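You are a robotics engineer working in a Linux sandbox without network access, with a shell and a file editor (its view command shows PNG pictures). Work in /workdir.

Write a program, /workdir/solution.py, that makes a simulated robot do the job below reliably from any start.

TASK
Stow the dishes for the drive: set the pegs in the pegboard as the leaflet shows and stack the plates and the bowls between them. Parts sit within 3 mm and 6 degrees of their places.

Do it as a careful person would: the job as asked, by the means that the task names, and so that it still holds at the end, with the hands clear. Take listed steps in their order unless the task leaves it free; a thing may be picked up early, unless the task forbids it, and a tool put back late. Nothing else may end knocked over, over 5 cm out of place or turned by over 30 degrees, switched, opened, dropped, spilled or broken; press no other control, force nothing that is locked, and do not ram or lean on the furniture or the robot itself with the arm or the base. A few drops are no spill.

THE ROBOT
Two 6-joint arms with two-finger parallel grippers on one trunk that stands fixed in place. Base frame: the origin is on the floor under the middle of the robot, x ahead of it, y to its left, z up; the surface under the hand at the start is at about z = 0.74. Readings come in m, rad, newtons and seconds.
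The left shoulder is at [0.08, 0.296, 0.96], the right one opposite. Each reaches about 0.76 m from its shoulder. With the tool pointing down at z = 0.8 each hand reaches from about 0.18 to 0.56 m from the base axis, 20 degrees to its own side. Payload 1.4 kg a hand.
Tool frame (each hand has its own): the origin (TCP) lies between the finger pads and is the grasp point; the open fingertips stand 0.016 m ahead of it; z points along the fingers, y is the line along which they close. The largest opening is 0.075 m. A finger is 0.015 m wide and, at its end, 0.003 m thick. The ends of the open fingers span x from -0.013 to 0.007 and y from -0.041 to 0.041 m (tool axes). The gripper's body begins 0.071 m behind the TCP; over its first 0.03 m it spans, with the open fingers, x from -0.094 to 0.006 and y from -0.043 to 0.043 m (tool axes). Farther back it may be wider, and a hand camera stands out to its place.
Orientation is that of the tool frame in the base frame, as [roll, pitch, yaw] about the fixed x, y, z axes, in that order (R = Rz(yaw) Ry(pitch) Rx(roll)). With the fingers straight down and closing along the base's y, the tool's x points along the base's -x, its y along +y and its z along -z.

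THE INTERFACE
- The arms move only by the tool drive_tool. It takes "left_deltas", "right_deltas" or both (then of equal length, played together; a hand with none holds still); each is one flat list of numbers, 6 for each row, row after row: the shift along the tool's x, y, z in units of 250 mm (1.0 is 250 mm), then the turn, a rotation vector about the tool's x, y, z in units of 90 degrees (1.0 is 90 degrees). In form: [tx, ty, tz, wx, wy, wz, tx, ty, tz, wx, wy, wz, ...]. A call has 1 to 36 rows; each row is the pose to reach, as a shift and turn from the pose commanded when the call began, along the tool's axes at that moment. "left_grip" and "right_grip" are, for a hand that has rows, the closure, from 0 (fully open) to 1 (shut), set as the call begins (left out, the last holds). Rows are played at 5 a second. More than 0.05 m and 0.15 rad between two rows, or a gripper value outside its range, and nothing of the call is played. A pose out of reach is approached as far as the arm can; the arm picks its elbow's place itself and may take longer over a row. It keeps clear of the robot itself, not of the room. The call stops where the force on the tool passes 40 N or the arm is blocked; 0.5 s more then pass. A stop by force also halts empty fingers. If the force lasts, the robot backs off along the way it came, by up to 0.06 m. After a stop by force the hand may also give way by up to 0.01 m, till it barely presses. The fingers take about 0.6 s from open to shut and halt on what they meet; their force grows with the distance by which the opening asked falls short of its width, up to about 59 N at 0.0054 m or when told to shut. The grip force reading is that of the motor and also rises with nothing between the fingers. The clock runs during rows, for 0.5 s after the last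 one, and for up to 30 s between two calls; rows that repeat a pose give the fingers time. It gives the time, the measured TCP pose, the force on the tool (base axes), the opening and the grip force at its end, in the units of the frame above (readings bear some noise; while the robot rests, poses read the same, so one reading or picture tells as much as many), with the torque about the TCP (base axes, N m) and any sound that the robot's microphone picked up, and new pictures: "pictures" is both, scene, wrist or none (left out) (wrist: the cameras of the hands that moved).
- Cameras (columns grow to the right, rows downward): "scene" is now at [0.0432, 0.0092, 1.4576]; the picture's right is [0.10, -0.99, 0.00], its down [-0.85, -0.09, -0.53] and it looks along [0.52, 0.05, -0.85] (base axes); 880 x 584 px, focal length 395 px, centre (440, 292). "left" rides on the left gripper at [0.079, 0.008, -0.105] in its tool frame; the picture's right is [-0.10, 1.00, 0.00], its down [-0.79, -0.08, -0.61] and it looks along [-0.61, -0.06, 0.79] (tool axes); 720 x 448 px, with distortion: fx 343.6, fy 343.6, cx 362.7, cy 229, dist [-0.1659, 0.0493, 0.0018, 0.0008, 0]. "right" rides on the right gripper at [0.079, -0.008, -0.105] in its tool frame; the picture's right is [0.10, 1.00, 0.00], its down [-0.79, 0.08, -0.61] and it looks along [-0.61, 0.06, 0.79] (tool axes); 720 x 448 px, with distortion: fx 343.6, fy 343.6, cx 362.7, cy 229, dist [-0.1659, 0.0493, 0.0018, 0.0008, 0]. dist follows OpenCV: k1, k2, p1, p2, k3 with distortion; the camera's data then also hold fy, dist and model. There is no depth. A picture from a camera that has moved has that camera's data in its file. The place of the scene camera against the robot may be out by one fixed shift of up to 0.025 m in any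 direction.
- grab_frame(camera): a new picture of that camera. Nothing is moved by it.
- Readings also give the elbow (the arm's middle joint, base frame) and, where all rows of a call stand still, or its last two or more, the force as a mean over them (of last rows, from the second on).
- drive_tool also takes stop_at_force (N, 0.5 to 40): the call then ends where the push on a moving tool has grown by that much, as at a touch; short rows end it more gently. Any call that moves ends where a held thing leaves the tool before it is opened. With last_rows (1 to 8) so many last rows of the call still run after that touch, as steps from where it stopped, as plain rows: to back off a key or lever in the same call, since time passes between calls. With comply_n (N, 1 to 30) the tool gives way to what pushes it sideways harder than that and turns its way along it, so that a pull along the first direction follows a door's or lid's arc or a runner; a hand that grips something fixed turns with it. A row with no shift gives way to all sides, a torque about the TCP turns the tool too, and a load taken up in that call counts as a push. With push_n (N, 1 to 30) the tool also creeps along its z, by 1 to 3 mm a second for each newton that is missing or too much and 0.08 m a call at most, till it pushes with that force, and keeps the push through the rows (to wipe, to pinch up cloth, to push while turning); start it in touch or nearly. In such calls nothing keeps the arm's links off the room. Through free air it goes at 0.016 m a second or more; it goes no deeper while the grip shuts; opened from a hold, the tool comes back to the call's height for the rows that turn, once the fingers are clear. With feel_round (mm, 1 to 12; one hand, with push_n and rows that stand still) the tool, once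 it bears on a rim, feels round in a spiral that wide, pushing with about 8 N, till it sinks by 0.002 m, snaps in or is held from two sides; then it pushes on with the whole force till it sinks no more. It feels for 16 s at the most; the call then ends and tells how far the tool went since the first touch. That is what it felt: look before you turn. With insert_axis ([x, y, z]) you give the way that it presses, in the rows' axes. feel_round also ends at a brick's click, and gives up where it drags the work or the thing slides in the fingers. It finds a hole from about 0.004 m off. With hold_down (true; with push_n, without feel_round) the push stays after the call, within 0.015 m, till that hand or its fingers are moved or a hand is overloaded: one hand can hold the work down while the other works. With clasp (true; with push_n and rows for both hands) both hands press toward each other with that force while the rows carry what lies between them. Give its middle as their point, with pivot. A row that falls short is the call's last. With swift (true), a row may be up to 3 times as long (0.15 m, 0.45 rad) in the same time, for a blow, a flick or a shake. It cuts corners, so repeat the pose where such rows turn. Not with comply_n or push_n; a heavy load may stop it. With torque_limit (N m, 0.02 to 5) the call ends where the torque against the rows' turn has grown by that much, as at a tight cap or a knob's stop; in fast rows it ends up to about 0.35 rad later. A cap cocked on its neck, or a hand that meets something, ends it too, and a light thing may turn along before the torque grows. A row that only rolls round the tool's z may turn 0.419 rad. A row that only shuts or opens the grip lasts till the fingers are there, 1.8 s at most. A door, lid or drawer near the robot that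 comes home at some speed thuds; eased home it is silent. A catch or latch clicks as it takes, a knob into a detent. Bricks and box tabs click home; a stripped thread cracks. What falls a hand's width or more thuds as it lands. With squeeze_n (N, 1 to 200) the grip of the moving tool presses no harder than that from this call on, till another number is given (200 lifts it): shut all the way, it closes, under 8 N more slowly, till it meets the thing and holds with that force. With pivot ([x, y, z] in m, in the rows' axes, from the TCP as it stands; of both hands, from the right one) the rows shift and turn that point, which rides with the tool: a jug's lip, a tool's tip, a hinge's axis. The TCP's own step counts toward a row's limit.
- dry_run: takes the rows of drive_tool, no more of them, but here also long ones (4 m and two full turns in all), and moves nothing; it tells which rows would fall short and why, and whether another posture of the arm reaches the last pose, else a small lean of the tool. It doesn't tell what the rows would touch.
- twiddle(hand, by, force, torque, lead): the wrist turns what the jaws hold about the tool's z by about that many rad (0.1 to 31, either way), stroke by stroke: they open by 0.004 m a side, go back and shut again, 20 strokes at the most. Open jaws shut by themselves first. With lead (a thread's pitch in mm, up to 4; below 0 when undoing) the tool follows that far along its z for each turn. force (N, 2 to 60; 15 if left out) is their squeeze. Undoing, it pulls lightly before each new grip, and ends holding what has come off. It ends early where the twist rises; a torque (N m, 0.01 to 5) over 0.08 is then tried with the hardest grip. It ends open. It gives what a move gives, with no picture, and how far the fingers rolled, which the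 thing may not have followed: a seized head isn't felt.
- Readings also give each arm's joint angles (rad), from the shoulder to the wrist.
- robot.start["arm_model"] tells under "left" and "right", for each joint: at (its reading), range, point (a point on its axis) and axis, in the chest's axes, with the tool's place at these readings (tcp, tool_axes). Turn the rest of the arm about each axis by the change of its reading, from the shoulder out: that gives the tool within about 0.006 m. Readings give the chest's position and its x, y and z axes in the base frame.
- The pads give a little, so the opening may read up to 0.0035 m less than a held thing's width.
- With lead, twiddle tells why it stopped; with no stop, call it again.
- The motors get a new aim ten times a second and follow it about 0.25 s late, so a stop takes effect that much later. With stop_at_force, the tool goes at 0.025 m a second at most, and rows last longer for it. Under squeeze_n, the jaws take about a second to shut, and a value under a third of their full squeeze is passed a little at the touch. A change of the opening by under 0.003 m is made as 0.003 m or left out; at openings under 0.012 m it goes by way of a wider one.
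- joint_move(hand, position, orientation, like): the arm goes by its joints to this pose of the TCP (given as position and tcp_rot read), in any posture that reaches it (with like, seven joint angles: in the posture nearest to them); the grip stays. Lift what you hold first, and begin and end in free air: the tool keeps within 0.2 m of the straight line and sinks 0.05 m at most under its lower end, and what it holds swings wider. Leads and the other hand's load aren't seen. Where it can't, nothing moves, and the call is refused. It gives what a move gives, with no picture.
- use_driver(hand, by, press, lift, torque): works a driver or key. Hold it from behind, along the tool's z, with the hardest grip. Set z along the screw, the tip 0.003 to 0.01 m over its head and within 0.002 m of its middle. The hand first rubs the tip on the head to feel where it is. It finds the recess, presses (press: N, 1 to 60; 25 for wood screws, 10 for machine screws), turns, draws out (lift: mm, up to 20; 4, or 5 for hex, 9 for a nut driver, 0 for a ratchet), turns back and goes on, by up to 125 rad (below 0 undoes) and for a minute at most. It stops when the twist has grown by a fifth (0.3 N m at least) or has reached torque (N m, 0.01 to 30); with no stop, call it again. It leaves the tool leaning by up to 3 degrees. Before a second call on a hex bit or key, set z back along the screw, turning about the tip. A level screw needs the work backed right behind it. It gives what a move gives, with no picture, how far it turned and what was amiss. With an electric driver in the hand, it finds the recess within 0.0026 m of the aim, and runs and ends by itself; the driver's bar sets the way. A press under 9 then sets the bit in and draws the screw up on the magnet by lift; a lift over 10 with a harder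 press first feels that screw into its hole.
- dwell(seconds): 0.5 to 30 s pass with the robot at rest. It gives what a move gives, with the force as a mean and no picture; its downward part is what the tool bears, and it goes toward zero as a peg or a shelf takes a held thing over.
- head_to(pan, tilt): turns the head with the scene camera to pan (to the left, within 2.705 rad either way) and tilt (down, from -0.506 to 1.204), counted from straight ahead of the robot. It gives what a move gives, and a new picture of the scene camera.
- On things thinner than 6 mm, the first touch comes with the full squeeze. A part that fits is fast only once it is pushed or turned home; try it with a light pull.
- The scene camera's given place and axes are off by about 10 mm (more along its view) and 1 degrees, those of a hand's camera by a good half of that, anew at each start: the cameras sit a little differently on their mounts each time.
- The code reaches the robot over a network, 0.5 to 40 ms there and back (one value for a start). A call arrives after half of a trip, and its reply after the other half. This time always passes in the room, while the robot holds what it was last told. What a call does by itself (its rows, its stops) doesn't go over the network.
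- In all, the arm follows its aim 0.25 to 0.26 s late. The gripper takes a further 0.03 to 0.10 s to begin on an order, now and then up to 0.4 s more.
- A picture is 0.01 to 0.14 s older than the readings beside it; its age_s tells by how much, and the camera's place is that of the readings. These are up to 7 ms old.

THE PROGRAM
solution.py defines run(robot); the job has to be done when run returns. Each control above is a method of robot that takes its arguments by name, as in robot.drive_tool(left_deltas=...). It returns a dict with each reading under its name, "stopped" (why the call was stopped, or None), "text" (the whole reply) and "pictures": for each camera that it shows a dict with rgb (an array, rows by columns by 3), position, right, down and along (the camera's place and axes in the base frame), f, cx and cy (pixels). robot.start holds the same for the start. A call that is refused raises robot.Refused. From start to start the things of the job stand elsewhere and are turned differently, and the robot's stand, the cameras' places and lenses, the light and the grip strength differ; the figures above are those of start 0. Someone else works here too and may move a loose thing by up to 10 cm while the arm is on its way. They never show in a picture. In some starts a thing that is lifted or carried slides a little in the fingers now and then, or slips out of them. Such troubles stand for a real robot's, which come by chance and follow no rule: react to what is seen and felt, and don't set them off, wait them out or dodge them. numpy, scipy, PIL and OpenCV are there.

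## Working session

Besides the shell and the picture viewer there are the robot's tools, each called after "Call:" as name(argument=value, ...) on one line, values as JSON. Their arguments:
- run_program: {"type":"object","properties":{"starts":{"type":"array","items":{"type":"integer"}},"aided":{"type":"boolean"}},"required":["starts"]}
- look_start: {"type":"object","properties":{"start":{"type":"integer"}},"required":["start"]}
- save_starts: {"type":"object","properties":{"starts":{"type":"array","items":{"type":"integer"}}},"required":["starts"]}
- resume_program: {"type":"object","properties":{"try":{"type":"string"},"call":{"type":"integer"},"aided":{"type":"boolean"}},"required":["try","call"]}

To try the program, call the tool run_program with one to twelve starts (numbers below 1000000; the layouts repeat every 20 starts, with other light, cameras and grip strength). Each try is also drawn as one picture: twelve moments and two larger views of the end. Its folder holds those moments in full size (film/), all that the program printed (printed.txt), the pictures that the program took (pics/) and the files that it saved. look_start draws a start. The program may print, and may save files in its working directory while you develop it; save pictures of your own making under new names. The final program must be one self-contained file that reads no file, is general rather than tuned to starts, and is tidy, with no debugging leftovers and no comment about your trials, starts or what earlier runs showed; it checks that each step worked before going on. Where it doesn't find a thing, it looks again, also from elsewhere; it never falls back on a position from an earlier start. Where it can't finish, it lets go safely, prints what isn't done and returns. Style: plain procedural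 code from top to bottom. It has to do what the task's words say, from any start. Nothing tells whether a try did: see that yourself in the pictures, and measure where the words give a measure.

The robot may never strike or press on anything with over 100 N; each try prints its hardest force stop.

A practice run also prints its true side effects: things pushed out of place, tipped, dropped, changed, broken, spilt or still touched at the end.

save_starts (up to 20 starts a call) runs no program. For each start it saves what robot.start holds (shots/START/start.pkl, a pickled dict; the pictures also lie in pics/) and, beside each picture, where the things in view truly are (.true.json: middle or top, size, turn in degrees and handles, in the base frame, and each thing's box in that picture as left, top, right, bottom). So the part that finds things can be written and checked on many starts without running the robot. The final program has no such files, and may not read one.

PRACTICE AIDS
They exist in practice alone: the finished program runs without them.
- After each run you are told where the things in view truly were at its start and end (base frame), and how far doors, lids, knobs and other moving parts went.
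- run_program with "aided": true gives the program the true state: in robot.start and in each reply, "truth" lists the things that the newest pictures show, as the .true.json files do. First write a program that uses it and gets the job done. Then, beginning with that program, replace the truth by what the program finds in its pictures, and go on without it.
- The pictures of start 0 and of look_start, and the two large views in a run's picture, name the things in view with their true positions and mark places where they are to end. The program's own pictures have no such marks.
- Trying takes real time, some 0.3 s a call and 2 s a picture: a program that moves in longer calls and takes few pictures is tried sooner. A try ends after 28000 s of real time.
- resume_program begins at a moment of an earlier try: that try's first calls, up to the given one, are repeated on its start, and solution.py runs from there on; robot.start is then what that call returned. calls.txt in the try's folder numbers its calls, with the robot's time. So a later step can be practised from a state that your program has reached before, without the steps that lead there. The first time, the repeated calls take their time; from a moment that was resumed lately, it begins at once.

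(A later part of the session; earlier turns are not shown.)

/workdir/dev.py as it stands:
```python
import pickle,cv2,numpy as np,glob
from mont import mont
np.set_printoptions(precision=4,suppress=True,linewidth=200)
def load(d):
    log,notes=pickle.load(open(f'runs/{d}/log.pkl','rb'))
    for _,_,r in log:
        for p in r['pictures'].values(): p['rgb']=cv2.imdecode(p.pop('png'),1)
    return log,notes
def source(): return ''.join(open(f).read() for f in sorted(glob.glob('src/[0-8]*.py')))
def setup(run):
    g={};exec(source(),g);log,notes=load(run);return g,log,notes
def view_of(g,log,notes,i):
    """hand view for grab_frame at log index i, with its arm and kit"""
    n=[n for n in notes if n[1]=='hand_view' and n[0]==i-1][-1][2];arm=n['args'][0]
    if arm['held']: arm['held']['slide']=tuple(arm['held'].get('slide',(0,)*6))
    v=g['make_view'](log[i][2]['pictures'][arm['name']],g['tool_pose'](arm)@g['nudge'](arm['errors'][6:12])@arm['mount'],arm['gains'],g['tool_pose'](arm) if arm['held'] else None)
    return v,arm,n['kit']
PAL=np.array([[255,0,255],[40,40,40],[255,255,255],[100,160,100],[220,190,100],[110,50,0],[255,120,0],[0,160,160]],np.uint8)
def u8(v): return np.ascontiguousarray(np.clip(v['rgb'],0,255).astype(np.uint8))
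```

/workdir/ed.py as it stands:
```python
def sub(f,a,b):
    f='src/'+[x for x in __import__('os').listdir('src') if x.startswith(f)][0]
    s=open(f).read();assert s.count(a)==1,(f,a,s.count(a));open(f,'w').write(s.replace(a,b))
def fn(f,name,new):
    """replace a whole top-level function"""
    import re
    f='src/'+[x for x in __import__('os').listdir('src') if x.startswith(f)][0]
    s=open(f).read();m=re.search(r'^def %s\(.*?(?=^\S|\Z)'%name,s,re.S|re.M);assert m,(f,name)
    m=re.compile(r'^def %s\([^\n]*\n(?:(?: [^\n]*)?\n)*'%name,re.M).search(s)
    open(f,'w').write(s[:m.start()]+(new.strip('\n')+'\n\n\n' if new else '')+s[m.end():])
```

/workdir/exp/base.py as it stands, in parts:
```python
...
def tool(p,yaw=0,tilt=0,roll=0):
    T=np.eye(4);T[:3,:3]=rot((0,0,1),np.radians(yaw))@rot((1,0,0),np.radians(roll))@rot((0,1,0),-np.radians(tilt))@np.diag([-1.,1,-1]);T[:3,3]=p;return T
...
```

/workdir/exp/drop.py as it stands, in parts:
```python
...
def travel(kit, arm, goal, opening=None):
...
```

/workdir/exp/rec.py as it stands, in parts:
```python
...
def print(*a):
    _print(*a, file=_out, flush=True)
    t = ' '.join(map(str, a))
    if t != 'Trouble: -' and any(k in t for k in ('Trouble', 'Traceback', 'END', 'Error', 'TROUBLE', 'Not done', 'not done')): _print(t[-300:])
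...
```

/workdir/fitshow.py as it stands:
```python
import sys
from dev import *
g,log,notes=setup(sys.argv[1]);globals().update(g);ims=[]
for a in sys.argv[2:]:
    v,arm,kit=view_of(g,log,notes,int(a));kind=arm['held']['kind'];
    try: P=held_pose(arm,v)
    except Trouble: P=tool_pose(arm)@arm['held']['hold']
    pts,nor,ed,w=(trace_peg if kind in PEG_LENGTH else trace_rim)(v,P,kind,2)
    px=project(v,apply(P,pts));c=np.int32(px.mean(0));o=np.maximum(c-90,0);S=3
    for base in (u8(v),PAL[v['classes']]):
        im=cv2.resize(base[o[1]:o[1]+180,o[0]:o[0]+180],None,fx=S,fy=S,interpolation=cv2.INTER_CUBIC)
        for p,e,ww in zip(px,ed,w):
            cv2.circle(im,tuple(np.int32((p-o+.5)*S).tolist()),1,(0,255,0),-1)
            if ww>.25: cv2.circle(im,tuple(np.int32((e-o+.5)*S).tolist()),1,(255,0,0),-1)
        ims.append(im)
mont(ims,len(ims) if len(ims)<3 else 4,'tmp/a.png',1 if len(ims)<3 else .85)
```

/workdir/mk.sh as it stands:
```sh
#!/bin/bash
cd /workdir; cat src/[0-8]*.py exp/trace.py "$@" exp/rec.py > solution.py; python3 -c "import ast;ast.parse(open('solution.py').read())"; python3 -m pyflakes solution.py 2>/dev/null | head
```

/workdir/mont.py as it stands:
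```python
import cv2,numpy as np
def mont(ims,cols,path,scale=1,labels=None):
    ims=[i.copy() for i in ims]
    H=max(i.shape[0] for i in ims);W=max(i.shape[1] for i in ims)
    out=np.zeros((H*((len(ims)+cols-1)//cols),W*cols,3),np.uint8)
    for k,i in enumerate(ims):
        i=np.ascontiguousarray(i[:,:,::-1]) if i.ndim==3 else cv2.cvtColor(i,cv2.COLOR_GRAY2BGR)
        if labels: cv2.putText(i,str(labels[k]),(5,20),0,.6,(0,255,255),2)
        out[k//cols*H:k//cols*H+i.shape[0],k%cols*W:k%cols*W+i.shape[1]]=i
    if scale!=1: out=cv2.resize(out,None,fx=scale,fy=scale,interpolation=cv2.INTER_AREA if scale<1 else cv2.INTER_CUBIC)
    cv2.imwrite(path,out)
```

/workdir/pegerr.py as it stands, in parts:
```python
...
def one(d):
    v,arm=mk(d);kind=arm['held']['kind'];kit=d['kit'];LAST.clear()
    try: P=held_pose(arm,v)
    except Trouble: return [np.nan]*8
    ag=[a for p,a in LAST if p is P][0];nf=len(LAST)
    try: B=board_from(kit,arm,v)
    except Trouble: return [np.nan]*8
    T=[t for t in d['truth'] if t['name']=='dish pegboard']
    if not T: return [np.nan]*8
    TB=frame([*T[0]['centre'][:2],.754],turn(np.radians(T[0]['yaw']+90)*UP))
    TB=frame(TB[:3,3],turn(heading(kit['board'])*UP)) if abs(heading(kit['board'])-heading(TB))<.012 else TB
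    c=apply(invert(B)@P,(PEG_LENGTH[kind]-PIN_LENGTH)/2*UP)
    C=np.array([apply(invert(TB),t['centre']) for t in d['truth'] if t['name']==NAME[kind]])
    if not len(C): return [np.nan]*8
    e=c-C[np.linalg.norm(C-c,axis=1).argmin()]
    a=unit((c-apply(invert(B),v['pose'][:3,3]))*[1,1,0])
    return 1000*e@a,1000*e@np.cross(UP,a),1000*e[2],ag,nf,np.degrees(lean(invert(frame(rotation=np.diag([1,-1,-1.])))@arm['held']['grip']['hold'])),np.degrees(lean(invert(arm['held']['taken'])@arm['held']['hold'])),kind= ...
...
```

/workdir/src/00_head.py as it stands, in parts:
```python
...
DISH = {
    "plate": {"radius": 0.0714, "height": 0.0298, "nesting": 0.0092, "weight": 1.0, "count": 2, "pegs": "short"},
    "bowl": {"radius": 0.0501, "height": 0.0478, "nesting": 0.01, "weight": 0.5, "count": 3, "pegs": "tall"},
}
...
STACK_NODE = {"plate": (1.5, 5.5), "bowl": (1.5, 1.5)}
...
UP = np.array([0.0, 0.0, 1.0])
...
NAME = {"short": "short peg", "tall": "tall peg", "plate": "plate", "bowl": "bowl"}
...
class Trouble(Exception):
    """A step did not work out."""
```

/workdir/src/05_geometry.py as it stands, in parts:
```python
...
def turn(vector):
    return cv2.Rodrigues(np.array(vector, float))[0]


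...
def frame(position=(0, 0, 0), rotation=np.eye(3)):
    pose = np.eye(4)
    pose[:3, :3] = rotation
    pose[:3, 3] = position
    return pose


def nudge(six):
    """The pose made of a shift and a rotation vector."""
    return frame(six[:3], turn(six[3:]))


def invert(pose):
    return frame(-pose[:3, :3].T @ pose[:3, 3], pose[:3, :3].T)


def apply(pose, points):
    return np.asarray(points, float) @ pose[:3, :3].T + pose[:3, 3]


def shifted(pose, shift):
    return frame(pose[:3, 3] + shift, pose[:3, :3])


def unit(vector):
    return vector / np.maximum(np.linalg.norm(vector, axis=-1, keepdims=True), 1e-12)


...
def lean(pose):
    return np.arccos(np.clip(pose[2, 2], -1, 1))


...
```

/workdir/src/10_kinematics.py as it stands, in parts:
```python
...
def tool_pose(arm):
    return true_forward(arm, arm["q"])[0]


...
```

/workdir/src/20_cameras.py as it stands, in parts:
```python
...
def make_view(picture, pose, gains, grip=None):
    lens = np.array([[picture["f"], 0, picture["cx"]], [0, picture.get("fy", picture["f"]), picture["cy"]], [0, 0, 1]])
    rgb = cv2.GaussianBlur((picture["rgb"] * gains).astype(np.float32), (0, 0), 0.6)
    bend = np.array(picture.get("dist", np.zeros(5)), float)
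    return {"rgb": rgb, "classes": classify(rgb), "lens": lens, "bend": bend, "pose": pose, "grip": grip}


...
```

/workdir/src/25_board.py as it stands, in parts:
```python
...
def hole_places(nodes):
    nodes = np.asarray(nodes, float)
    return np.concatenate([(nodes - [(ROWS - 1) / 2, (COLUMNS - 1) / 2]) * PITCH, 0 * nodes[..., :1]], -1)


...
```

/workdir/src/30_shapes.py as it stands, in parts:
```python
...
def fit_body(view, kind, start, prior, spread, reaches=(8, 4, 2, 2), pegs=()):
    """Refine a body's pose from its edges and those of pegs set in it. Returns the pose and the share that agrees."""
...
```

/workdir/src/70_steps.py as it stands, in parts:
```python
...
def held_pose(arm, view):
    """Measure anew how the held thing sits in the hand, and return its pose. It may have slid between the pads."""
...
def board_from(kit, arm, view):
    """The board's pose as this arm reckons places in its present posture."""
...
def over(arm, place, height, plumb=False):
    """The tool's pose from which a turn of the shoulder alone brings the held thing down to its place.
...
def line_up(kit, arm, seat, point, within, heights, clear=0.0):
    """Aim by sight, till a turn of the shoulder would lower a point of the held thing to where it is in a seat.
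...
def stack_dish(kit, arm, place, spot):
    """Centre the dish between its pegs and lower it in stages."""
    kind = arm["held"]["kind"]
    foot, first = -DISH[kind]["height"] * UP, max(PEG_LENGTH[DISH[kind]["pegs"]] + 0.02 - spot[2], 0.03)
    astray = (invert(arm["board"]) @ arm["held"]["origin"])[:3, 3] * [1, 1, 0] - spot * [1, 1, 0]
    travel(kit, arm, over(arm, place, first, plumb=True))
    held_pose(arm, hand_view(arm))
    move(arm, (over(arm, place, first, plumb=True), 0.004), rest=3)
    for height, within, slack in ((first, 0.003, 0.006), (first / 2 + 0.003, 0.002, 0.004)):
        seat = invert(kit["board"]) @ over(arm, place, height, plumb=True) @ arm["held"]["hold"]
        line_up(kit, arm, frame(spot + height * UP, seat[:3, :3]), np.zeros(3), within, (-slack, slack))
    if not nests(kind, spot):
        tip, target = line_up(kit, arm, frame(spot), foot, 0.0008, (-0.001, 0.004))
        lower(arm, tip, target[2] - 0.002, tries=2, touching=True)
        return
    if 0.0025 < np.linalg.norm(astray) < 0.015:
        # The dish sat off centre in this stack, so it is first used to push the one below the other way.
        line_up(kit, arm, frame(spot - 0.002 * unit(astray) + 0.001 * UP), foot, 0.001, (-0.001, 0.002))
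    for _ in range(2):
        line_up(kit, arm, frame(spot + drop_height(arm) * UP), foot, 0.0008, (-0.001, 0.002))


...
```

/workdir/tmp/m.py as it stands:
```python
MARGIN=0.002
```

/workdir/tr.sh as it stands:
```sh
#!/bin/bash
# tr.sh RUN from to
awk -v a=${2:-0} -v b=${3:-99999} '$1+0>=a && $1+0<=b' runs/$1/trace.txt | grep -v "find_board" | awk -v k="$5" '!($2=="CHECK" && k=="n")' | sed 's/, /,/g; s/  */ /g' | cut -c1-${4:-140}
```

```bash
cd /workdir && ./tr.sh 031_start112 347 490 150 | grep -v track_board | awk '$2!="settle"'; cat tr2.py
```

```text
347 CHECK [0.1,-0.1,-0.5] [-0.2,0.0] 0.83
347 check_place fault 0.13
347 transfer ======== bowl t=494 real=841
347 plan ('right',1.8,[406.9,-289.7,788.1],[597.4,-128.0,801.8],-9.0)
351 find_things [([-5.1,1.6,-3.2],0.7)]
355 set_fingers (2.1,57.8)
361 sight ('thing',[1.2,-2.9,-3.2],'axis',[0.3,-0.2],'hold',[1.3,44.5,26.2],0.67)
366 sight ('thing',[-5.1,-2.2,-2.4],'axis',[1.8,-0.6],'hold',[1.2,44.6,26.4],0.65)
369 sight ('thing',[-0.7,-0.2,-0.4],'axis',[0.8,-1.1],'hold',[1.3,44.5,26.2],0.67)
370 sight ('thing',[-0.4,0.0,18.7],'axis',[0.1,-1.5],'hold',[1.3,44.5,26.2],0.66)
374 sight ('thing',[0.6,-0.2,0.8],'axis',[0.8,-0.9],'hold',[1.2,44.6,26.4],0.62)
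375 sight ('thing',[0.5,-0.4,25.8],'axis',[-0.7,-1.2],'hold',[1.2,44.6,26.4],0.62)
381 sight ('thing',[-0.3,-3.0,1.1],'axis',[0.1,-0.1],'hold',[1.3,44.3,25.7],0.44)
386 sight ('thing',[1.1,-1.5,4.0],'axis',[-0.6,-0.3],'hold',[1.5,43.9,24.4],0.47)
392 sight ('thing',[1.1,-0.6,2.5],'axis',[-0.6,-0.5],'hold',[1.5,43.9,24.3],0.43)
394 lower (750.6,'off',2.5,[597.7,-128.1,753.1])
394 let_go [597.2,-128.4,800.9]
396 set_fingers (33.9,0.1)
398 CHECK [2.1,1.3,0.1] [-0.3,0.0] 0.68
400 CHECK [2.2,1.3,0.0] [-0.2,-0.0] 0.72
400 check_place fault 0.86
405 set_fingers (1.5,57.9)
411 sight ('thing',[-0.5,-0.1,-0.7],'axis',[0.3,-0.2],'hold',[3.6,44.2,31.7],0.71)
412 sight ('thing',[-0.3,0.0,18.5],'axis',[-0.4,-0.6],'hold',[3.6,44.2,31.7],0.69)
417 sight ('thing',[1.6,-0.5,1.2],'axis',[0.1,0.1],'hold',[3.6,44.2,31.9],0.64)
418 sight ('thing',[1.2,-1.1,26.3],'axis',[-0.9,0.1],'hold',[3.6,44.2,31.9],0.62)
424 sight ('thing',[-0.6,-2.3,1.9],'axis',[-0.5,0.8],'hold',[3.9,43.5,29.5],0.45)
429 sight ('thing',[2.5,0.9,4.0],'axis',[-1.2,-0.3],'hold',[3.7,43.7,30.4],0.47)
438 sight ('thing',[-0.8,-0.6,2.5],'axis',[-0.4,0.4],'hold',[3.9,43.4,29.5],0.45)
443 sight ('thing',[0.9,1.0,4.0],'axis',[-0.9,-0.1],'hold',[3.8,43.5,29.8],0.47)
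445 sight ('thing',[1.1,0.6,3.5],'axis',[-0.9,-0.0],'hold',[3.9,43.5,29.7],0.47)
447 lower (750.5,'off',2.7,[597.8,-127.6,753.2])
447 let_go [597.1,-127.5,801.0]
449 set_fingers (33.6,0.0)
451 CHECK [2.0,2.1,0.2] [-0.4,0.1] 0.68
453 CHECK [2.1,2.1,0.0] [-0.2,-0.0] 0.74
453 check_place fault 1.00
456 set_fingers (1.8,58.5)
462 sight ('thing',[0.8,-2.3,-1.1],'axis',[0.7,-0.1],'hold',[4.0,44.3,32.5],0.7)
463 sight ('thing',[1.1,-2.2,18.0],'axis',[0.0,-0.5],'hold',[4.0,44.3,32.5],0.69)
471 sight ('thing',[-0.2,0.2,0.8],'axis',[1.1,-0.2],'hold',[4.1,44.1,33.0],0.63)
472 sight ('thing',[-0.2,0.3,26.1],'axis',[-0.1,-0.7],'hold',[4.1,44.1,33.0],0.63)
478 sight ('thing',[-0.8,-2.6,4.4],'axis',[-0.2,1.0],'hold',[4.5,43.2,30.0],0.49)
482 sight ('thing',[1.0,0.4,3.2],'axis',[-0.6,-0.0],'hold',[4.4,43.3,30.5],0.47)
484 lower (749.9,'off',3.2,[597.9,-127.0,753.1])
484 let_go [597.3,-126.8,800.9]
486 set_fingers (33.9,0.1)
488 CHECK [2.0,2.2,0.3] [-0.3,0.1] 0.67
490 CHECK [2.2,2.3,0.0] [-0.2,-0.1] 0.73
490 check_place fault 1.07
490 transfer ======== bowl t=666 real=1169
490 plan ('right',1.3,[599.7,-310.3,787.9],[597.4,-128.0,811.8],-9.0)
import sys,pickle,numpy as np
log,notes=pickle.load(open(f'runs/{sys.argv[1]}/log.pkl','rb'));last=None
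for i in range(int(sys.argv[2]),min(int(sys.argv[3]),len(log))):
    r=log[i][2]
    if 'truth' in r and r['pictures']:
        T=[(t['name'][-5:],*np.round(np.array(t['centre'])*1000).astype(int).tolist(),t['tilt']) for t in r['truth'] if any(k in t['name'] for k in sys.argv[4:])]
        new=[t for t in T if t not in (last or [])];last=(last or [])+new
        if new: print(i,*new)
```

```bash
cd /workdir && python3 tr2.py 031_start112 360 655 bowl pegboard tall; python3 fitshow.py 031_start112 374 392 445 482
```

```text
361 ('board', 588, -45, 747, 0) ('l peg', 653, -99, 784, 0) ('l peg', 537, -150, 784, 0) ('l peg', 570, -67, 784, 0) ('l peg', 621, -182, 784, 0) (' bowl', 596, -127, 819, 1) (' bowl', 385, -430, 764, 0) (' bowl', 598, -306, 764, 0)
366 (' bowl', 590, -124, 820, 1)
369 (' bowl', 595, -124, 822, 2)
374 (' bowl', 596, -124, 804, 1)
381 ('l peg', 621, -183, 784, 0) (' bowl', 595, -127, 779, 1)
386 (' bowl', 598, -125, 781, 1)
392 (' bowl', 598, -123, 779, 1)
398 ('l peg', 653, -99, 785, 0) (' bowl', 598, -123, 778, 0)
409 ('l peg', 654, -99, 784, 0) ('l peg', 538, -150, 784, 0) (' bowl', 596, -124, 823, 1)
411 (' bowl', 596, -124, 821, 1)
417 (' bowl', 597, -125, 804, 1)
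424 (' bowl', 597, -126, 778, 0)
429 ('l peg', 654, -99, 785, 1) (' bowl', 599, -122, 781, 1)
438 (' bowl', 596, -124, 779, 0)
443 (' bowl', 598, -122, 780, 1)
451 ('l peg', 654, -99, 785, 0) (' bowl', 598, -122, 778, 0)
460 ('board', 589, -44, 747, 0) ('l peg', 538, -149, 784, 0) ('l peg', 570, -66, 784, 0) ('l peg', 622, -182, 784, 0) (' bowl', 597, -123, 820, 2)
462 (' bowl', 596, -126, 821, 1)
478 (' bowl', 597, -125, 780, 0)
482 ('l peg', 654, -98, 785, 0)
488 (' bowl', 598, -121, 778, 0)
500 (' bowl', 597, -122, 826, 2)
502 (' bowl', 597, -126, 820, 1)
512 (' bowl', 597, -122, 811, 1)
521 (' bowl', 595, -125, 794, 1)
526 (' bowl', 597, -124, 795, 1)
527 (' bowl', 597, -124, 794, 1)
533 (' bowl', 598, -124, 795, 1)
538 (' bowl', 596, -124, 794, 1)
548 (' bowl', 598, -122, 788, 0)
558 (' bowl', 594, -124, 819, 3)
560 (' bowl', 594, -122, 820, 1)
563 (' bowl', 595, -125, 818, 1)
564 (' bowl', 595, -125, 818, 2)
569 (' bowl', 597, -126, 809, 2)
575 (' bowl', 596, -123, 788, 1)
579 ('l peg', 654, -98, 785, 1) (' bowl', 599, -122, 791, 1)
585 (' bowl', 598, -124, 789, 2)
590 (' bowl', 598, -122, 790, 1)
597 (' bowl', 597, -123, 790, 2)
602 (' bowl', 597, -122, 789, 1)
606 (' bowl', 597, -123, 788, 0)
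616 (' bowl', 597, -118, 830, 1)
618 (' bowl', 596, -120, 824, 2)
622 (' bowl', 597, -124, 826, 2)
623 (' bowl', 597, -124, 827, 2)
630 (' bowl', 597, -123, 816, 1)
637 (' bowl', 597, -125, 805, 1)
642 (' bowl', 598, -123, 806, 1)
647 (' bowl', 596, -124, 806, 1)
648 (' bowl', 597, -124, 806, 1)
652 (' bowl', 597, -124, 798, 0)
```

View /workdir/tmp/a.png

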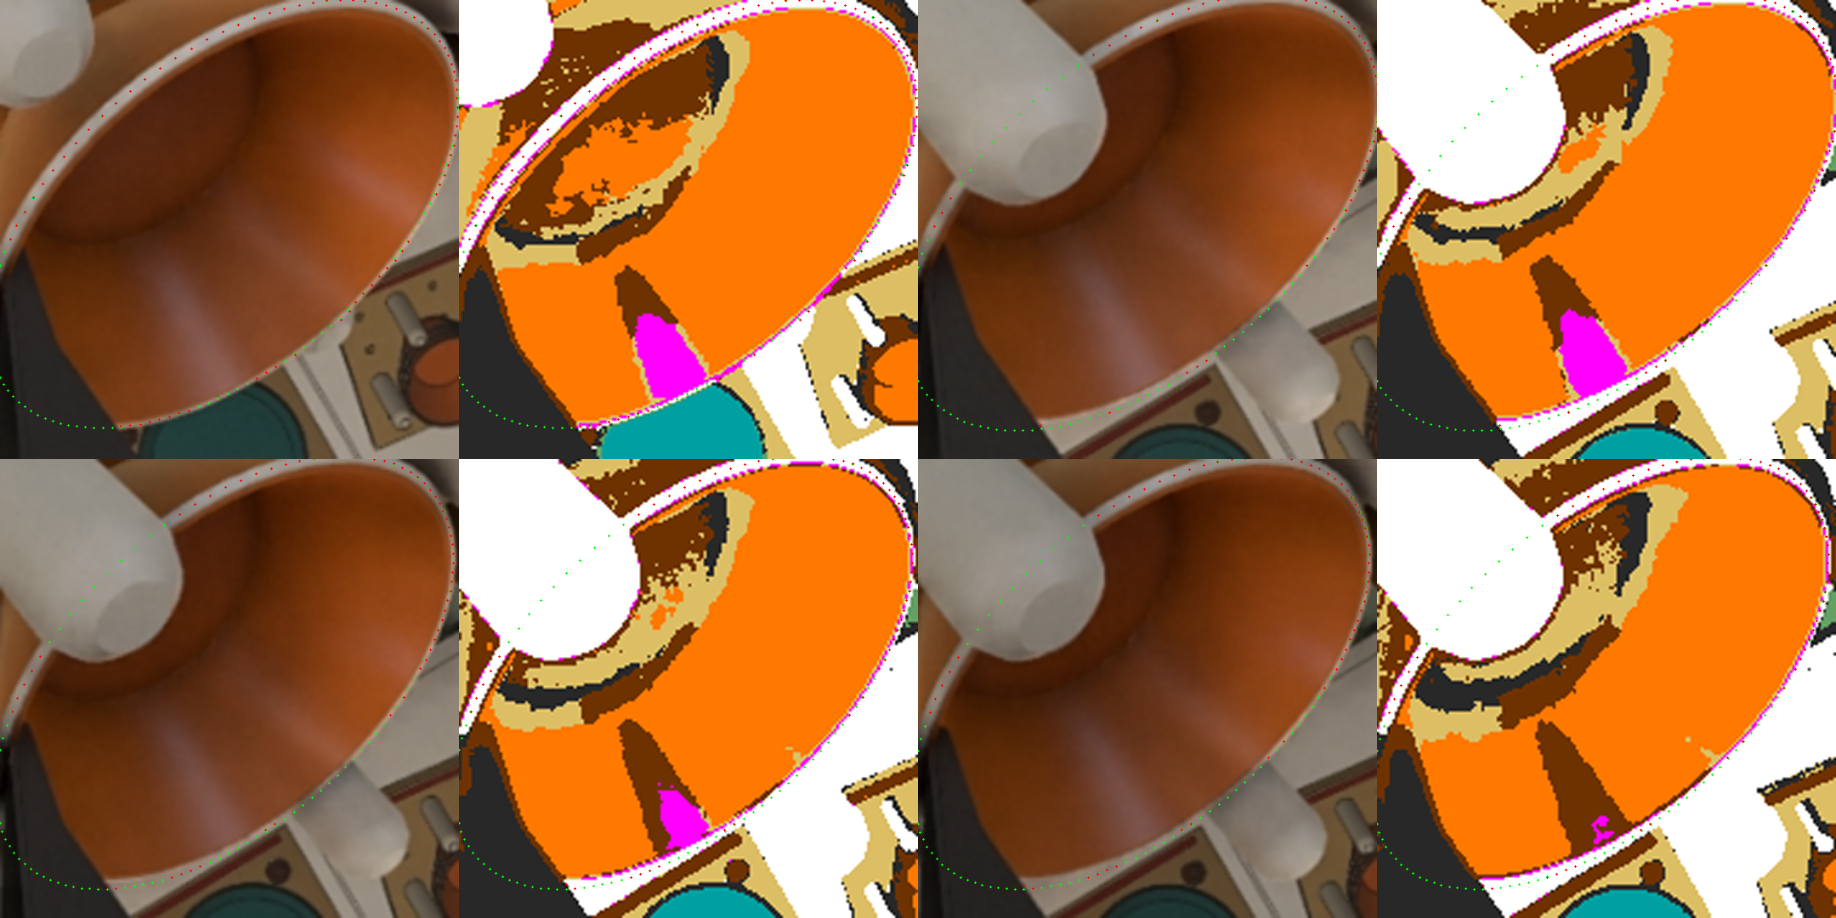

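```bash
cd /workdir && cat > tmp/dishviews.py <<'E'
import sys
from dev import *
from multiprocessing import Pool
def one(run):
    log,notes=pickle.load(open(f'runs/{run}/log.pkl','rb'));out=[]
    for i,tag,k in notes:
        if tag=='grasp': out.append([])
        if tag!='hand_view' or not k['args'][0]['held']: continue
        arm=k['args'][0]
        if arm['held']['kind'] in ('short','tall'): continue
        r=log[i+1][2];kit=k['kit']
        out[-1].append(dict(run=run,i=i+1,arm=arm,kit={x:kit[x] for x in('board','placed')},pic=r['pictures'][arm['name']],truth=r.get('truth')))
    return [s for s in out if len(s)>3]
if __name__=='__main__':
    runs=[r[5:] for r in sorted(sum([glob.glob('runs/'+a+'*') for a in sys.argv[1:]],[]))]
    with Pool(2) as p: R=sum(p.map(one,runs),[])
    exec(source())
    for s in R:
        for d in s:
            arm=pickle.loads(pickle.dumps(d['arm']));p=dict(d['pic']);p['rgb']=cv2.imdecode(p['png'],1);tool=tool_pose(arm)
            v=make_view(p,tool@nudge(arm['errors'][6:12])@arm['mount'],arm['gains'],tool)
            try: d['B']=board_from(d['kit'],arm,v) if any(d is x for x in s[-3:]) else None
            except Trouble: d['B']=None
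    pickle.dump(R,open('tmp/dishviews.pkl','wb'));print(len(R),sum(map(len,R)))
E
PYTHONPATH=.:$PYTHONPATH python3 tmp/dishviews.py 030_ 031_
cat > disherr.py <<'E'
import sys,copy
from dev import *
from multiprocessing import Pool
exec(source())
for f in sys.argv[1:]:
    if f.endswith('.py'): exec(open(f).read())
D=pickle.load(open('tmp/dishviews.pkl','rb'))
def one(seq):
    held=copy.deepcopy(seq[0]['arm']['held']);out=[]
    for d in seq:
        arm=copy.deepcopy(d['arm']);arm['held']=held;p=dict(d['pic']);p['rgb']=cv2.imdecode(p['png'],1);tool=tool_pose(arm)
        v=make_view(p,tool@nudge(arm['errors'][6:12])@arm['mount'],arm['gains'],tool);kind=held['kind'];kit=d['kit']
        try: P=held_pose(arm,v)
        except Trouble: continue
        B=d['B'];T=[t for t in d['truth'] if t['name']=='dish pegboard']
        if B is None or not T: continue
        TB=frame([*T[0]['centre'][:2],.754],turn(np.radians(T[0]['yaw']+90)*UP))
        pegs=np.array([t['centre'] for t in d['truth'] if t['name']==NAME[DISH[kind]['pegs']]])
        if len(pegs)==4: TB=shifted(TB,(pegs.mean(0)-apply(TB,hole_places(STACK_NODE[kind])))*[1,1,0])
        c=apply(invert(B)@P,(-DISH[kind]['height']/2)*UP)
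        C=np.array([apply(invert(TB),t['centre']) for t in d['truth'] if kind in t['name']])
        if not len(C): continue
        e=c-C[np.linalg.norm(C-c,axis=1).argmin()]
        a=unit((c-apply(invert(B),v['pose'][:3,3]))*[1,1,0])
        out.append((1000*e@a,1000*e@np.cross(UP,a),1000*e[2],kind=='bowl',list(kit['placed'].values()).count(kind),int(d['run'].split('start')[1]),d['i']))
    return out
if __name__=='__main__':
    with Pool(2) as p: R=np.array(sum(p.map(one,D),[]),float)
    for t in (0,1):
        for l in range(2+t):
            m=(R[:,3]==t)&(R[:,4]==l)
            print('bowl ' if t else 'plate',l,m.sum(),'mean',R[m,:3].mean(0).round(2),'std',R[m,:3].std(0).round(2),'max',np.hypot(*R[m,:2].T).max().round(1),'rms',np.sqrt((R[m,:2]**2).sum(1).mean()).round(2))
    print('rms',np.sqrt((R[:,:2]**2).sum(1).mean()).round(3))
    if '-v' in sys.argv:
        for r in R:
            if np.hypot(*r[:2])>1.9: print(r.round(1))
E
time python3 disherr.py -v
```

```text
125 1215
plate 0 69 mean [-0.01 -0.28 -0.01] std [0.54 0.36 0.41] max 1.4 rms 0.71
plate 1 69 mean [ 0.15 -0.26  0.05] std [0.49 0.34 0.36] max 1.4 rms 0.67
bowl  0 84 mean [ 0.1  -0.21 -0.03] std [0.97 0.53 0.73] max 2.6 rms 1.13
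bowl  1 75 mean [ 0.03 -0.21 -0.  ] std [0.66 0.4  0.51] max 2.2 rms 0.8
bowl  2 78 mean [-0.17 -0.16  0.12] std [0.6  0.45 0.4 ] max 2.2 rms 0.79
rms 0.847
[ -1.9  -0.9   1.6   1.    2.  103.  475. ]
[ -1.9  -0.9   1.6   1.    2.  103.  476. ]
[ -2.1  -0.7   0.9   1.    2.  103.  481. ]
[  1.9   0.4  -0.8   1.    0.  107.  418. ]
[ -1.9  -1.    1.7   1.    1.  107.  500. ]
[ -2.   -1.4   1.4   1.    0.  112.  392. ]
[ -1.5  -1.3   1.4   1.    0.  112.  445. ]
[ -2.1  -1.4   2.3   1.    0.  112.  478. ]
[  2.5  -0.5  -1.5   1.    0.  118.  330. ]
[  1.8  -1.1  -1.1   1.    0.  118.  335. ]
[  2.1  -0.9  -1.1   1.    0.  118.  338. ]
[  2.3  -0.9  -1.    1.    0.  118.  378. ]
[  1.9  -0.1  -0.9   1.    1.  130.  499. ]
real	0m18.625s
user	0m33.982s
sys	0m1.590s
```

```bash
cd /workdir && cat > tmp/v1.py <<'E'
def held_pose(arm, view):
    held, tool = arm["held"], tool_pose(arm)
    spread, reaches, enough, firmness = np.array([0.004, 0.004, 0.004, 0.05, 0.05, 1e-4]), (14, 7, 4, 2, 2), 0.42, 0.25
    def fit(slide):
        start = tool @ nudge(slide) @ held["taken"]
        pose, agreement = fit_body(view, held["kind"], start, start, spread, reaches)
        return agreement - 0.06 * any(slide) - firmness * lean(invert(tool @ held["taken"]) @ pose), agreement, slide, pose
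    best = max(map(fit, {(0,) * 6, held["slide"]}))
    if best[1] < enough:
        slides = {(x, 0, z, 0, pivot, 0) for x in (-0.005, 0, 0.005) for z in (-0.005, 0, 0.005, 0.01) for pivot in 0.12 * np.arange(-3, 4)}
        best = max(map(fit, slides))
    _, agreement, held["slide"], pose = best
    if agreement < 0.6 * enough:
        raise Trouble(f"the {NAME[held['kind']]} is not seen in the hand")
    if agreement >= held.get("seen", 0) - DROP:
        held["seen"], held["best"] = max(agreement, held.get("seen", 0)), invert(tool) @ pose
    else:
        start = tool @ held["best"]
        p2, a2 = fit_body(view, held["kind"], start, start, spread * TIGHT, (2, 2))
        if a2 > agreement - SLACK: pose = p2
    held["hold"] = invert(tool) @ pose
    return pose
E
for p in "DROP=0.04;TIGHT=.1;SLACK=.04" "DROP=0.0;TIGHT=.1;SLACK=.04" "DROP=0.04;TIGHT=.03;SLACK=.04" "DROP=0.04;TIGHT=.25;SLACK=.04" "DROP=0.1;TIGHT=.05;SLACK=.06"; do echo "$p" > tmp/m.py; echo $p; python3 disherr.py tmp/v1.py tmp/m.py; done
```

```text
DROP=0.04;TIGHT=.1;SLACK=.04
plate 0 69 mean [-0.05 -0.26  0.01] std [0.52 0.36 0.42] max 1.4 rms 0.69
plate 1 69 mean [ 0.1  -0.27  0.07] std [0.5  0.34 0.38] max 1.6 rms 0.67
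bowl  0 84 mean [ 0.3  -0.07 -0.24] std [0.8  0.42 0.49] max 2.5 rms 0.95
bowl  1 75 mean [-0.26 -0.18  0.09] std [0.73 0.42 0.64] max 2.7 rms 0.9
bowl  2 78 mean [-0.25 -0.1   0.11] std [0.54 0.4  0.34] max 1.4 rms 0.72
rms 0.802
DROP=0.0;TIGHT=.1;SLACK=.04
plate 0 69 mean [-0.02 -0.26 -0.01] std [0.5  0.37 0.39] max 1.4 rms 0.67
plate 1 69 mean [ 0.03 -0.27  0.11] std [0.48 0.33 0.36] max 1.3 rms 0.64
bowl  0 84 mean [ 0.24 -0.05 -0.22] std [0.66 0.41 0.44] max 1.9 rms 0.82
bowl  1 75 mean [-0.16 -0.1  -0.  ] std [0.46 0.38 0.36] max 1.3 rms 0.62
bowl  2 78 mean [-0.24 -0.09  0.11] std [0.52 0.4  0.33] max 1.4 rms 0.71
rms 0.701
DROP=0.04;TIGHT=.03;SLACK=.04
plate 0 69 mean [-0.05 -0.26  0.02] std [0.52 0.36 0.43] max 1.5 rms 0.69
plate 1 69 mean [ 0.09 -0.26  0.06] std [0.5  0.34 0.37] max 1.7 rms 0.67
bowl  0 84 mean [ 0.22 -0.1  -0.17] std [0.86 0.45 0.59] max 2.6 rms 1.0
bowl  1 75 mean [-0.34 -0.18  0.15] std [0.73 0.42 0.63] max 2.7 rms 0.92
bowl  2 78 mean [-0.25 -0.11  0.13] std [0.56 0.42 0.34] max 1.4 rms 0.75
rms 0.824
DROP=0.04;TIGHT=.25;SLACK=.04
plate 0 69 mean [-0.04 -0.27  0.01] std [0.52 0.36 0.42] max 1.4 rms 0.69
plate 1 69 mean [ 0.12 -0.27  0.07] std [0.49 0.34 0.37] max 1.6 rms 0.66
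bowl  0 84 mean [ 0.29 -0.09 -0.2 ] std [0.72 0.39 0.48] max 2.5 rms 0.87
bowl  1 75 mean [-0.16 -0.21  0.05] std [0.71 0.4  0.6 ] max 2.6 rms 0.86
bowl  2 78 mean [-0.21 -0.11  0.1 ] std [0.51 0.4  0.33] max 1.4 rms 0.69
rms 0.764
DROP=0.1;TIGHT=.05;SLACK=.06
plate 0 69 mean [-0.03 -0.27  0.  ] std [0.53 0.36 0.43] max 1.4 rms 0.7
plate 1 69 mean [ 0.17 -0.27  0.03] std [0.52 0.34 0.36] max 1.5 rms 0.7
bowl  0 84 mean [ 0.28 -0.07 -0.22] std [0.8  0.46 0.53] max 2.5 rms 0.96
bowl  1 75 mean [-0.04 -0.23 -0.  ] std [0.58 0.4  0.47] max 2.2 rms 0.74
bowl  2 78 mean [-0.1  -0.18  0.09] std [0.54 0.41 0.35] max 1.4 rms 0.71
rms 0.776
```

```bash
cd /workdir && cat > tmp/v1.py <<'E'
def held_pose(arm, view):
    held, tool = arm["held"], tool_pose(arm)
    spread, reaches, enough, firmness = np.array([0.004, 0.004, 0.004, 0.05, 0.05, 1e-4]), (14, 7, 4, 2, 2), 0.42, 0.25
    def fit(slide):
        start = tool @ nudge(slide) @ held["taken"]
        pose, agreement = fit_body(view, held["kind"], start, start, spread, reaches)
        return agreement - 0.06 * any(slide) - firmness * lean(invert(tool @ held["taken"]) @ pose), agreement, slide, pose
    best = max(map(fit, {(0,) * 6, held["slide"]}))
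    if best[1] < enough:
        slides = {(x, 0, z, 0, pivot, 0) for x in (-0.005, 0, 0.005) for z in (-0.005, 0, 0.005, 0.01) for pivot in 0.12 * np.arange(-3, 4)}
        best = max(map(fit, slides))
    _, agreement, held["slide"], pose = best
    if agreement < 0.6 * enough:
        raise Trouble(f"the {NAME[held['kind']]} is not seen in the hand")
    if held.get("seen") and agreement < held["seen"] + MORE:
        start = tool @ held["hold"]
        p2, a2 = fit_body(view, held["kind"], start, start, spread * TIGHT, (2, 2))
        if a2 > agreement - SLACK: pose = p2
    held["seen"] = max(agreement, held.get("seen", 0))
    held["hold"] = invert(tool) @ pose
    return pose
E
for p in "MORE=1;TIGHT=.1;SLACK=.04" "MORE=1;TIGHT=.05;SLACK=.04" "MORE=1;TIGHT=.2;SLACK=.04" "MORE=0;TIGHT=.1;SLACK=.04" "MORE=0;TIGHT=.05;SLACK=.04" "MORE=0;TIGHT=.07;SLACK=.07"; do echo "$p" > tmp/m.py; echo $p; python3 disherr.py tmp/v1.py tmp/m.py; done
```

```text
MORE=1;TIGHT=.1;SLACK=.04
plate 0 69 mean [-0.1  -0.22  0.04] std [0.43 0.35 0.39] max 1.2 rms 0.6
plate 1 69 mean [ 0.07 -0.3   0.11] std [0.49 0.33 0.34] max 1.4 rms 0.67
bowl  0 84 mean [ 0.35 -0.11 -0.22] std [0.65 0.42 0.44] max 1.9 rms 0.86
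bowl  1 75 mean [-0.   -0.15 -0.06] std [0.39 0.37 0.32] max 1.0 rms 0.56
bowl  2 78 mean [-0.17 -0.12  0.1 ] std [0.52 0.42 0.32] max 1.2 rms 0.7
rms 0.691
MORE=1;TIGHT=.05;SLACK=.04
plate 0 69 mean [-0.03 -0.23 -0.  ] std [0.47 0.36 0.39] max 1.3 rms 0.63
plate 1 69 mean [ 0.06 -0.3   0.12] std [0.52 0.32 0.35] max 1.4 rms 0.68
bowl  0 84 mean [ 0.3  -0.12 -0.18] std [0.76 0.45 0.54] max 2.4 rms 0.94
bowl  1 75 mean [-0.22 -0.16  0.08] std [0.66 0.37 0.54] max 2.7 rms 0.81
bowl  2 78 mean [-0.18 -0.13  0.11] std [0.52 0.42 0.32] max 1.3 rms 0.71
rms 0.77
MORE=1;TIGHT=.2;SLACK=.04
plate 0 69 mean [-0.06 -0.27  0.03] std [0.48 0.35 0.4 ] max 1.3 rms 0.65
plate 1 69 mean [ 0.1 -0.3  0.1] std [0.48 0.34 0.35] max 1.4 rms 0.67
bowl  0 84 mean [ 0.34 -0.14 -0.19] std [0.66 0.4  0.47] max 2.2 rms 0.85
bowl  1 75 mean [ 0.03 -0.2  -0.04] std [0.48 0.37 0.41] max 1.6 rms 0.64
bowl  2 78 mean [-0.15 -0.14  0.1 ] std [0.53 0.43 0.33] max 1.6 rms 0.71
rms 0.716
MORE=0;TIGHT=.1;SLACK=.04
plate 0 69 mean [-0.04 -0.26  0.  ] std [0.48 0.36 0.39] max 1.2 rms 0.66
plate 1 69 mean [ 0.07 -0.28  0.1 ] std [0.48 0.34 0.36] max 1.3 rms 0.65
bowl  0 84 mean [ 0.37 -0.11 -0.23] std [0.66 0.42 0.45] max 2.1 rms 0.87
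bowl  1 75 mean [-0.02 -0.15 -0.04] std [0.39 0.38 0.33] max 1.2 rms 0.57
bowl  2 78 mean [-0.17 -0.13  0.09] std [0.51 0.42 0.32] max 1.3 rms 0.7
rms 0.703
MORE=0;TIGHT=.05;SLACK=.04
plate 0 69 mean [-0.02 -0.26 -0.01] std [0.49 0.37 0.4 ] max 1.4 rms 0.67
plate 1 69 mean [ 0.02 -0.27  0.12] std [0.48 0.33 0.37] max 1.3 rms 0.65
bowl  0 84 mean [ 0.34 -0.1  -0.22] std [0.74 0.44 0.52] max 2.4 rms 0.93
bowl  1 75 mean [-0.23 -0.16  0.09] std [0.66 0.36 0.54] max 2.7 rms 0.8
bowl  2 78 mean [-0.18 -0.12  0.11] std [0.53 0.43 0.31] max 1.3 rms 0.72
rms 0.769
MORE=0;TIGHT=.07;SLACK=.07
plate 0 69 mean [-0.03 -0.26 -0.01] std [0.49 0.37 0.39] max 1.3 rms 0.67
plate 1 69 mean [ 0.05 -0.28  0.11] std [0.48 0.33 0.36] max 1.3 rms 0.65
bowl  0 84 mean [ 0.39 -0.08 -0.27] std [0.62 0.39 0.4 ] max 2.0 rms 0.83
bowl  1 75 mean [-0.11 -0.15 -0.  ] std [0.42 0.38 0.33] max 1.5 rms 0.59
bowl  2 78 mean [-0.2  -0.12  0.1 ] std [0.52 0.42 0.33] max 1.3 rms 0.7
rms 0.699
```

```bash
cd /workdir && cat > tmp/e1.py <<'E'
from ed import *
sub('70','''is not seen in the hand")
    held["hold"] =''','''is not seen in the hand")
    if held["hold"] is not held["taken"]:
        # A partly hidden outline leaves the distance in doubt, so the last measurement is trusted while it fits as well.
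        steady, support = fit_body(view, held["kind"], tool @ held["hold"], tool @ held["hold"], 0.12 * spread, (2, 2))
        pose = steady if support > agreement - 0.04 else pose
    held["hold"] =''')
E
PYTHONPATH=.:$PYTHONPATH python3 tmp/e1.py; python3 disherr.py -v; sed -i 's/    ag=\[a for p,a in LAST if p is P\]\[0\];nf=len(LAST)/    ag=[a for p,a in LAST if p is P][0];nf=len(LAST)-1/' pegerr.py; python3 pegerr.py
```

```text
plate 0 69 mean [-0.09 -0.23  0.04] std [0.43 0.35 0.39] max 1.3 rms 0.61
plate 1 69 mean [ 0.08 -0.3   0.11] std [0.49 0.33 0.34] max 1.4 rms 0.67
bowl  0 84 mean [ 0.35 -0.12 -0.21] std [0.65 0.42 0.44] max 2.0 rms 0.86
bowl  1 75 mean [ 0.03 -0.16 -0.07] std [0.4  0.37 0.34] max 1.1 rms 0.57
bowl  2 78 mean [-0.16 -0.13  0.1 ] std [0.52 0.42 0.32] max 1.4 rms 0.7
rms 0.695
[  1.9   0.4  -0.8   1.    0.  107.  418. ]
[  1.8  -0.9  -0.9   1.    0.  118.  338. ]
nan 0 slide searches 15
short 0 17 66 mean [ 0.12  0.28 -0.04] std [1.02 0.67 0.44] max [2.8 1.7 1.1] ag [0.84 0.91 1.   1.  ] lean 0.8
short 17 32 135 mean [-0.07  0.17  0.2 ] std [0.88 0.71 0.35] max [2.4 1.9 1. ] ag [0.89 0.93 1.   1.  ] lean 1.1
short 32 47 105 mean [ 0.18  0.16 -0.19] std [0.99 0.76 0.52] max [4.6 2.3 1.9] ag [0.81 0.85 0.97 1.  ] lean 0.7
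short 47 60 122 mean [0.47 0.23 0.03] std [1.05 0.63 0.33] max [3.5 1.9 1. ] ag [0.72 0.88 0.97 1.  ] lean 1.4
tall  0 17 6 mean [-0.2  -0.56 -0.33] std [0.82 0.53 0.31] max [1.3 1.2 0.7] ag [0.76 0.8  0.96 0.99] lean 0.4
tall  17 32 179 mean [ 0.22  0.14 -0.14] std [0.94 0.6  0.44] max [2.6 2.5 1.3] ag [0.63 0.78 0.95 1.  ] lean 1.4
tall  32 47 116 mean [ 0.19  0.01 -0.29] std [0.91 0.7  0.46] max [2.7 2.1 1.5] ag [0.64 0.74 0.91 1.  ] lean 0.7
tall  47 60 73 mean [-0.06  0.35 -0.09] std [0.5  0.45 0.35] max [1.  1.4 0.9] ag [0.73 0.8  0.94 1.  ] lean 0.8
```

```bash
cd /workdir && cat > tmp/e1.py <<'E'
from ed import *
sub('70','''    travel(kit, arm, over(arm, place, first, plumb=True))
''','''    # A dish that was lifted again for sitting off centre is brought down a little to the other side.
    back = -0.001 * unit(astray) * (0.002 < np.linalg.norm(astray) < 0.015)
    travel(kit, arm, over(arm, place, first, plumb=True))
''')
sub('70','''line_up(kit, arm, frame(spot), foot, 0.0008, (-0.001, 0.004))''','''line_up(kit, arm, frame(spot + back), foot, 0.0008, (-0.001, 0.004))''')
sub('70','''    if 0.0025 < np.linalg.norm(astray) < 0.015:
        # The dish sat off centre in this stack, so it is first used to push the one below the other way.
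        line_up(kit, arm, frame(spot - 0.002 * unit(astray) + 0.001 * UP), foot, 0.001, (-0.001, 0.002))
''','''    if back.any():
        # This pushes the dish below back toward the middle.
        line_up(kit, arm, frame(spot + 2 * back + 0.001 * UP), foot, 0.001, (-0.001, 0.002))
''')
E
PYTHONPATH=.:$PYTHONPATH python3 tmp/e1.py; ./mk.sh
```

```text
(no output)
```

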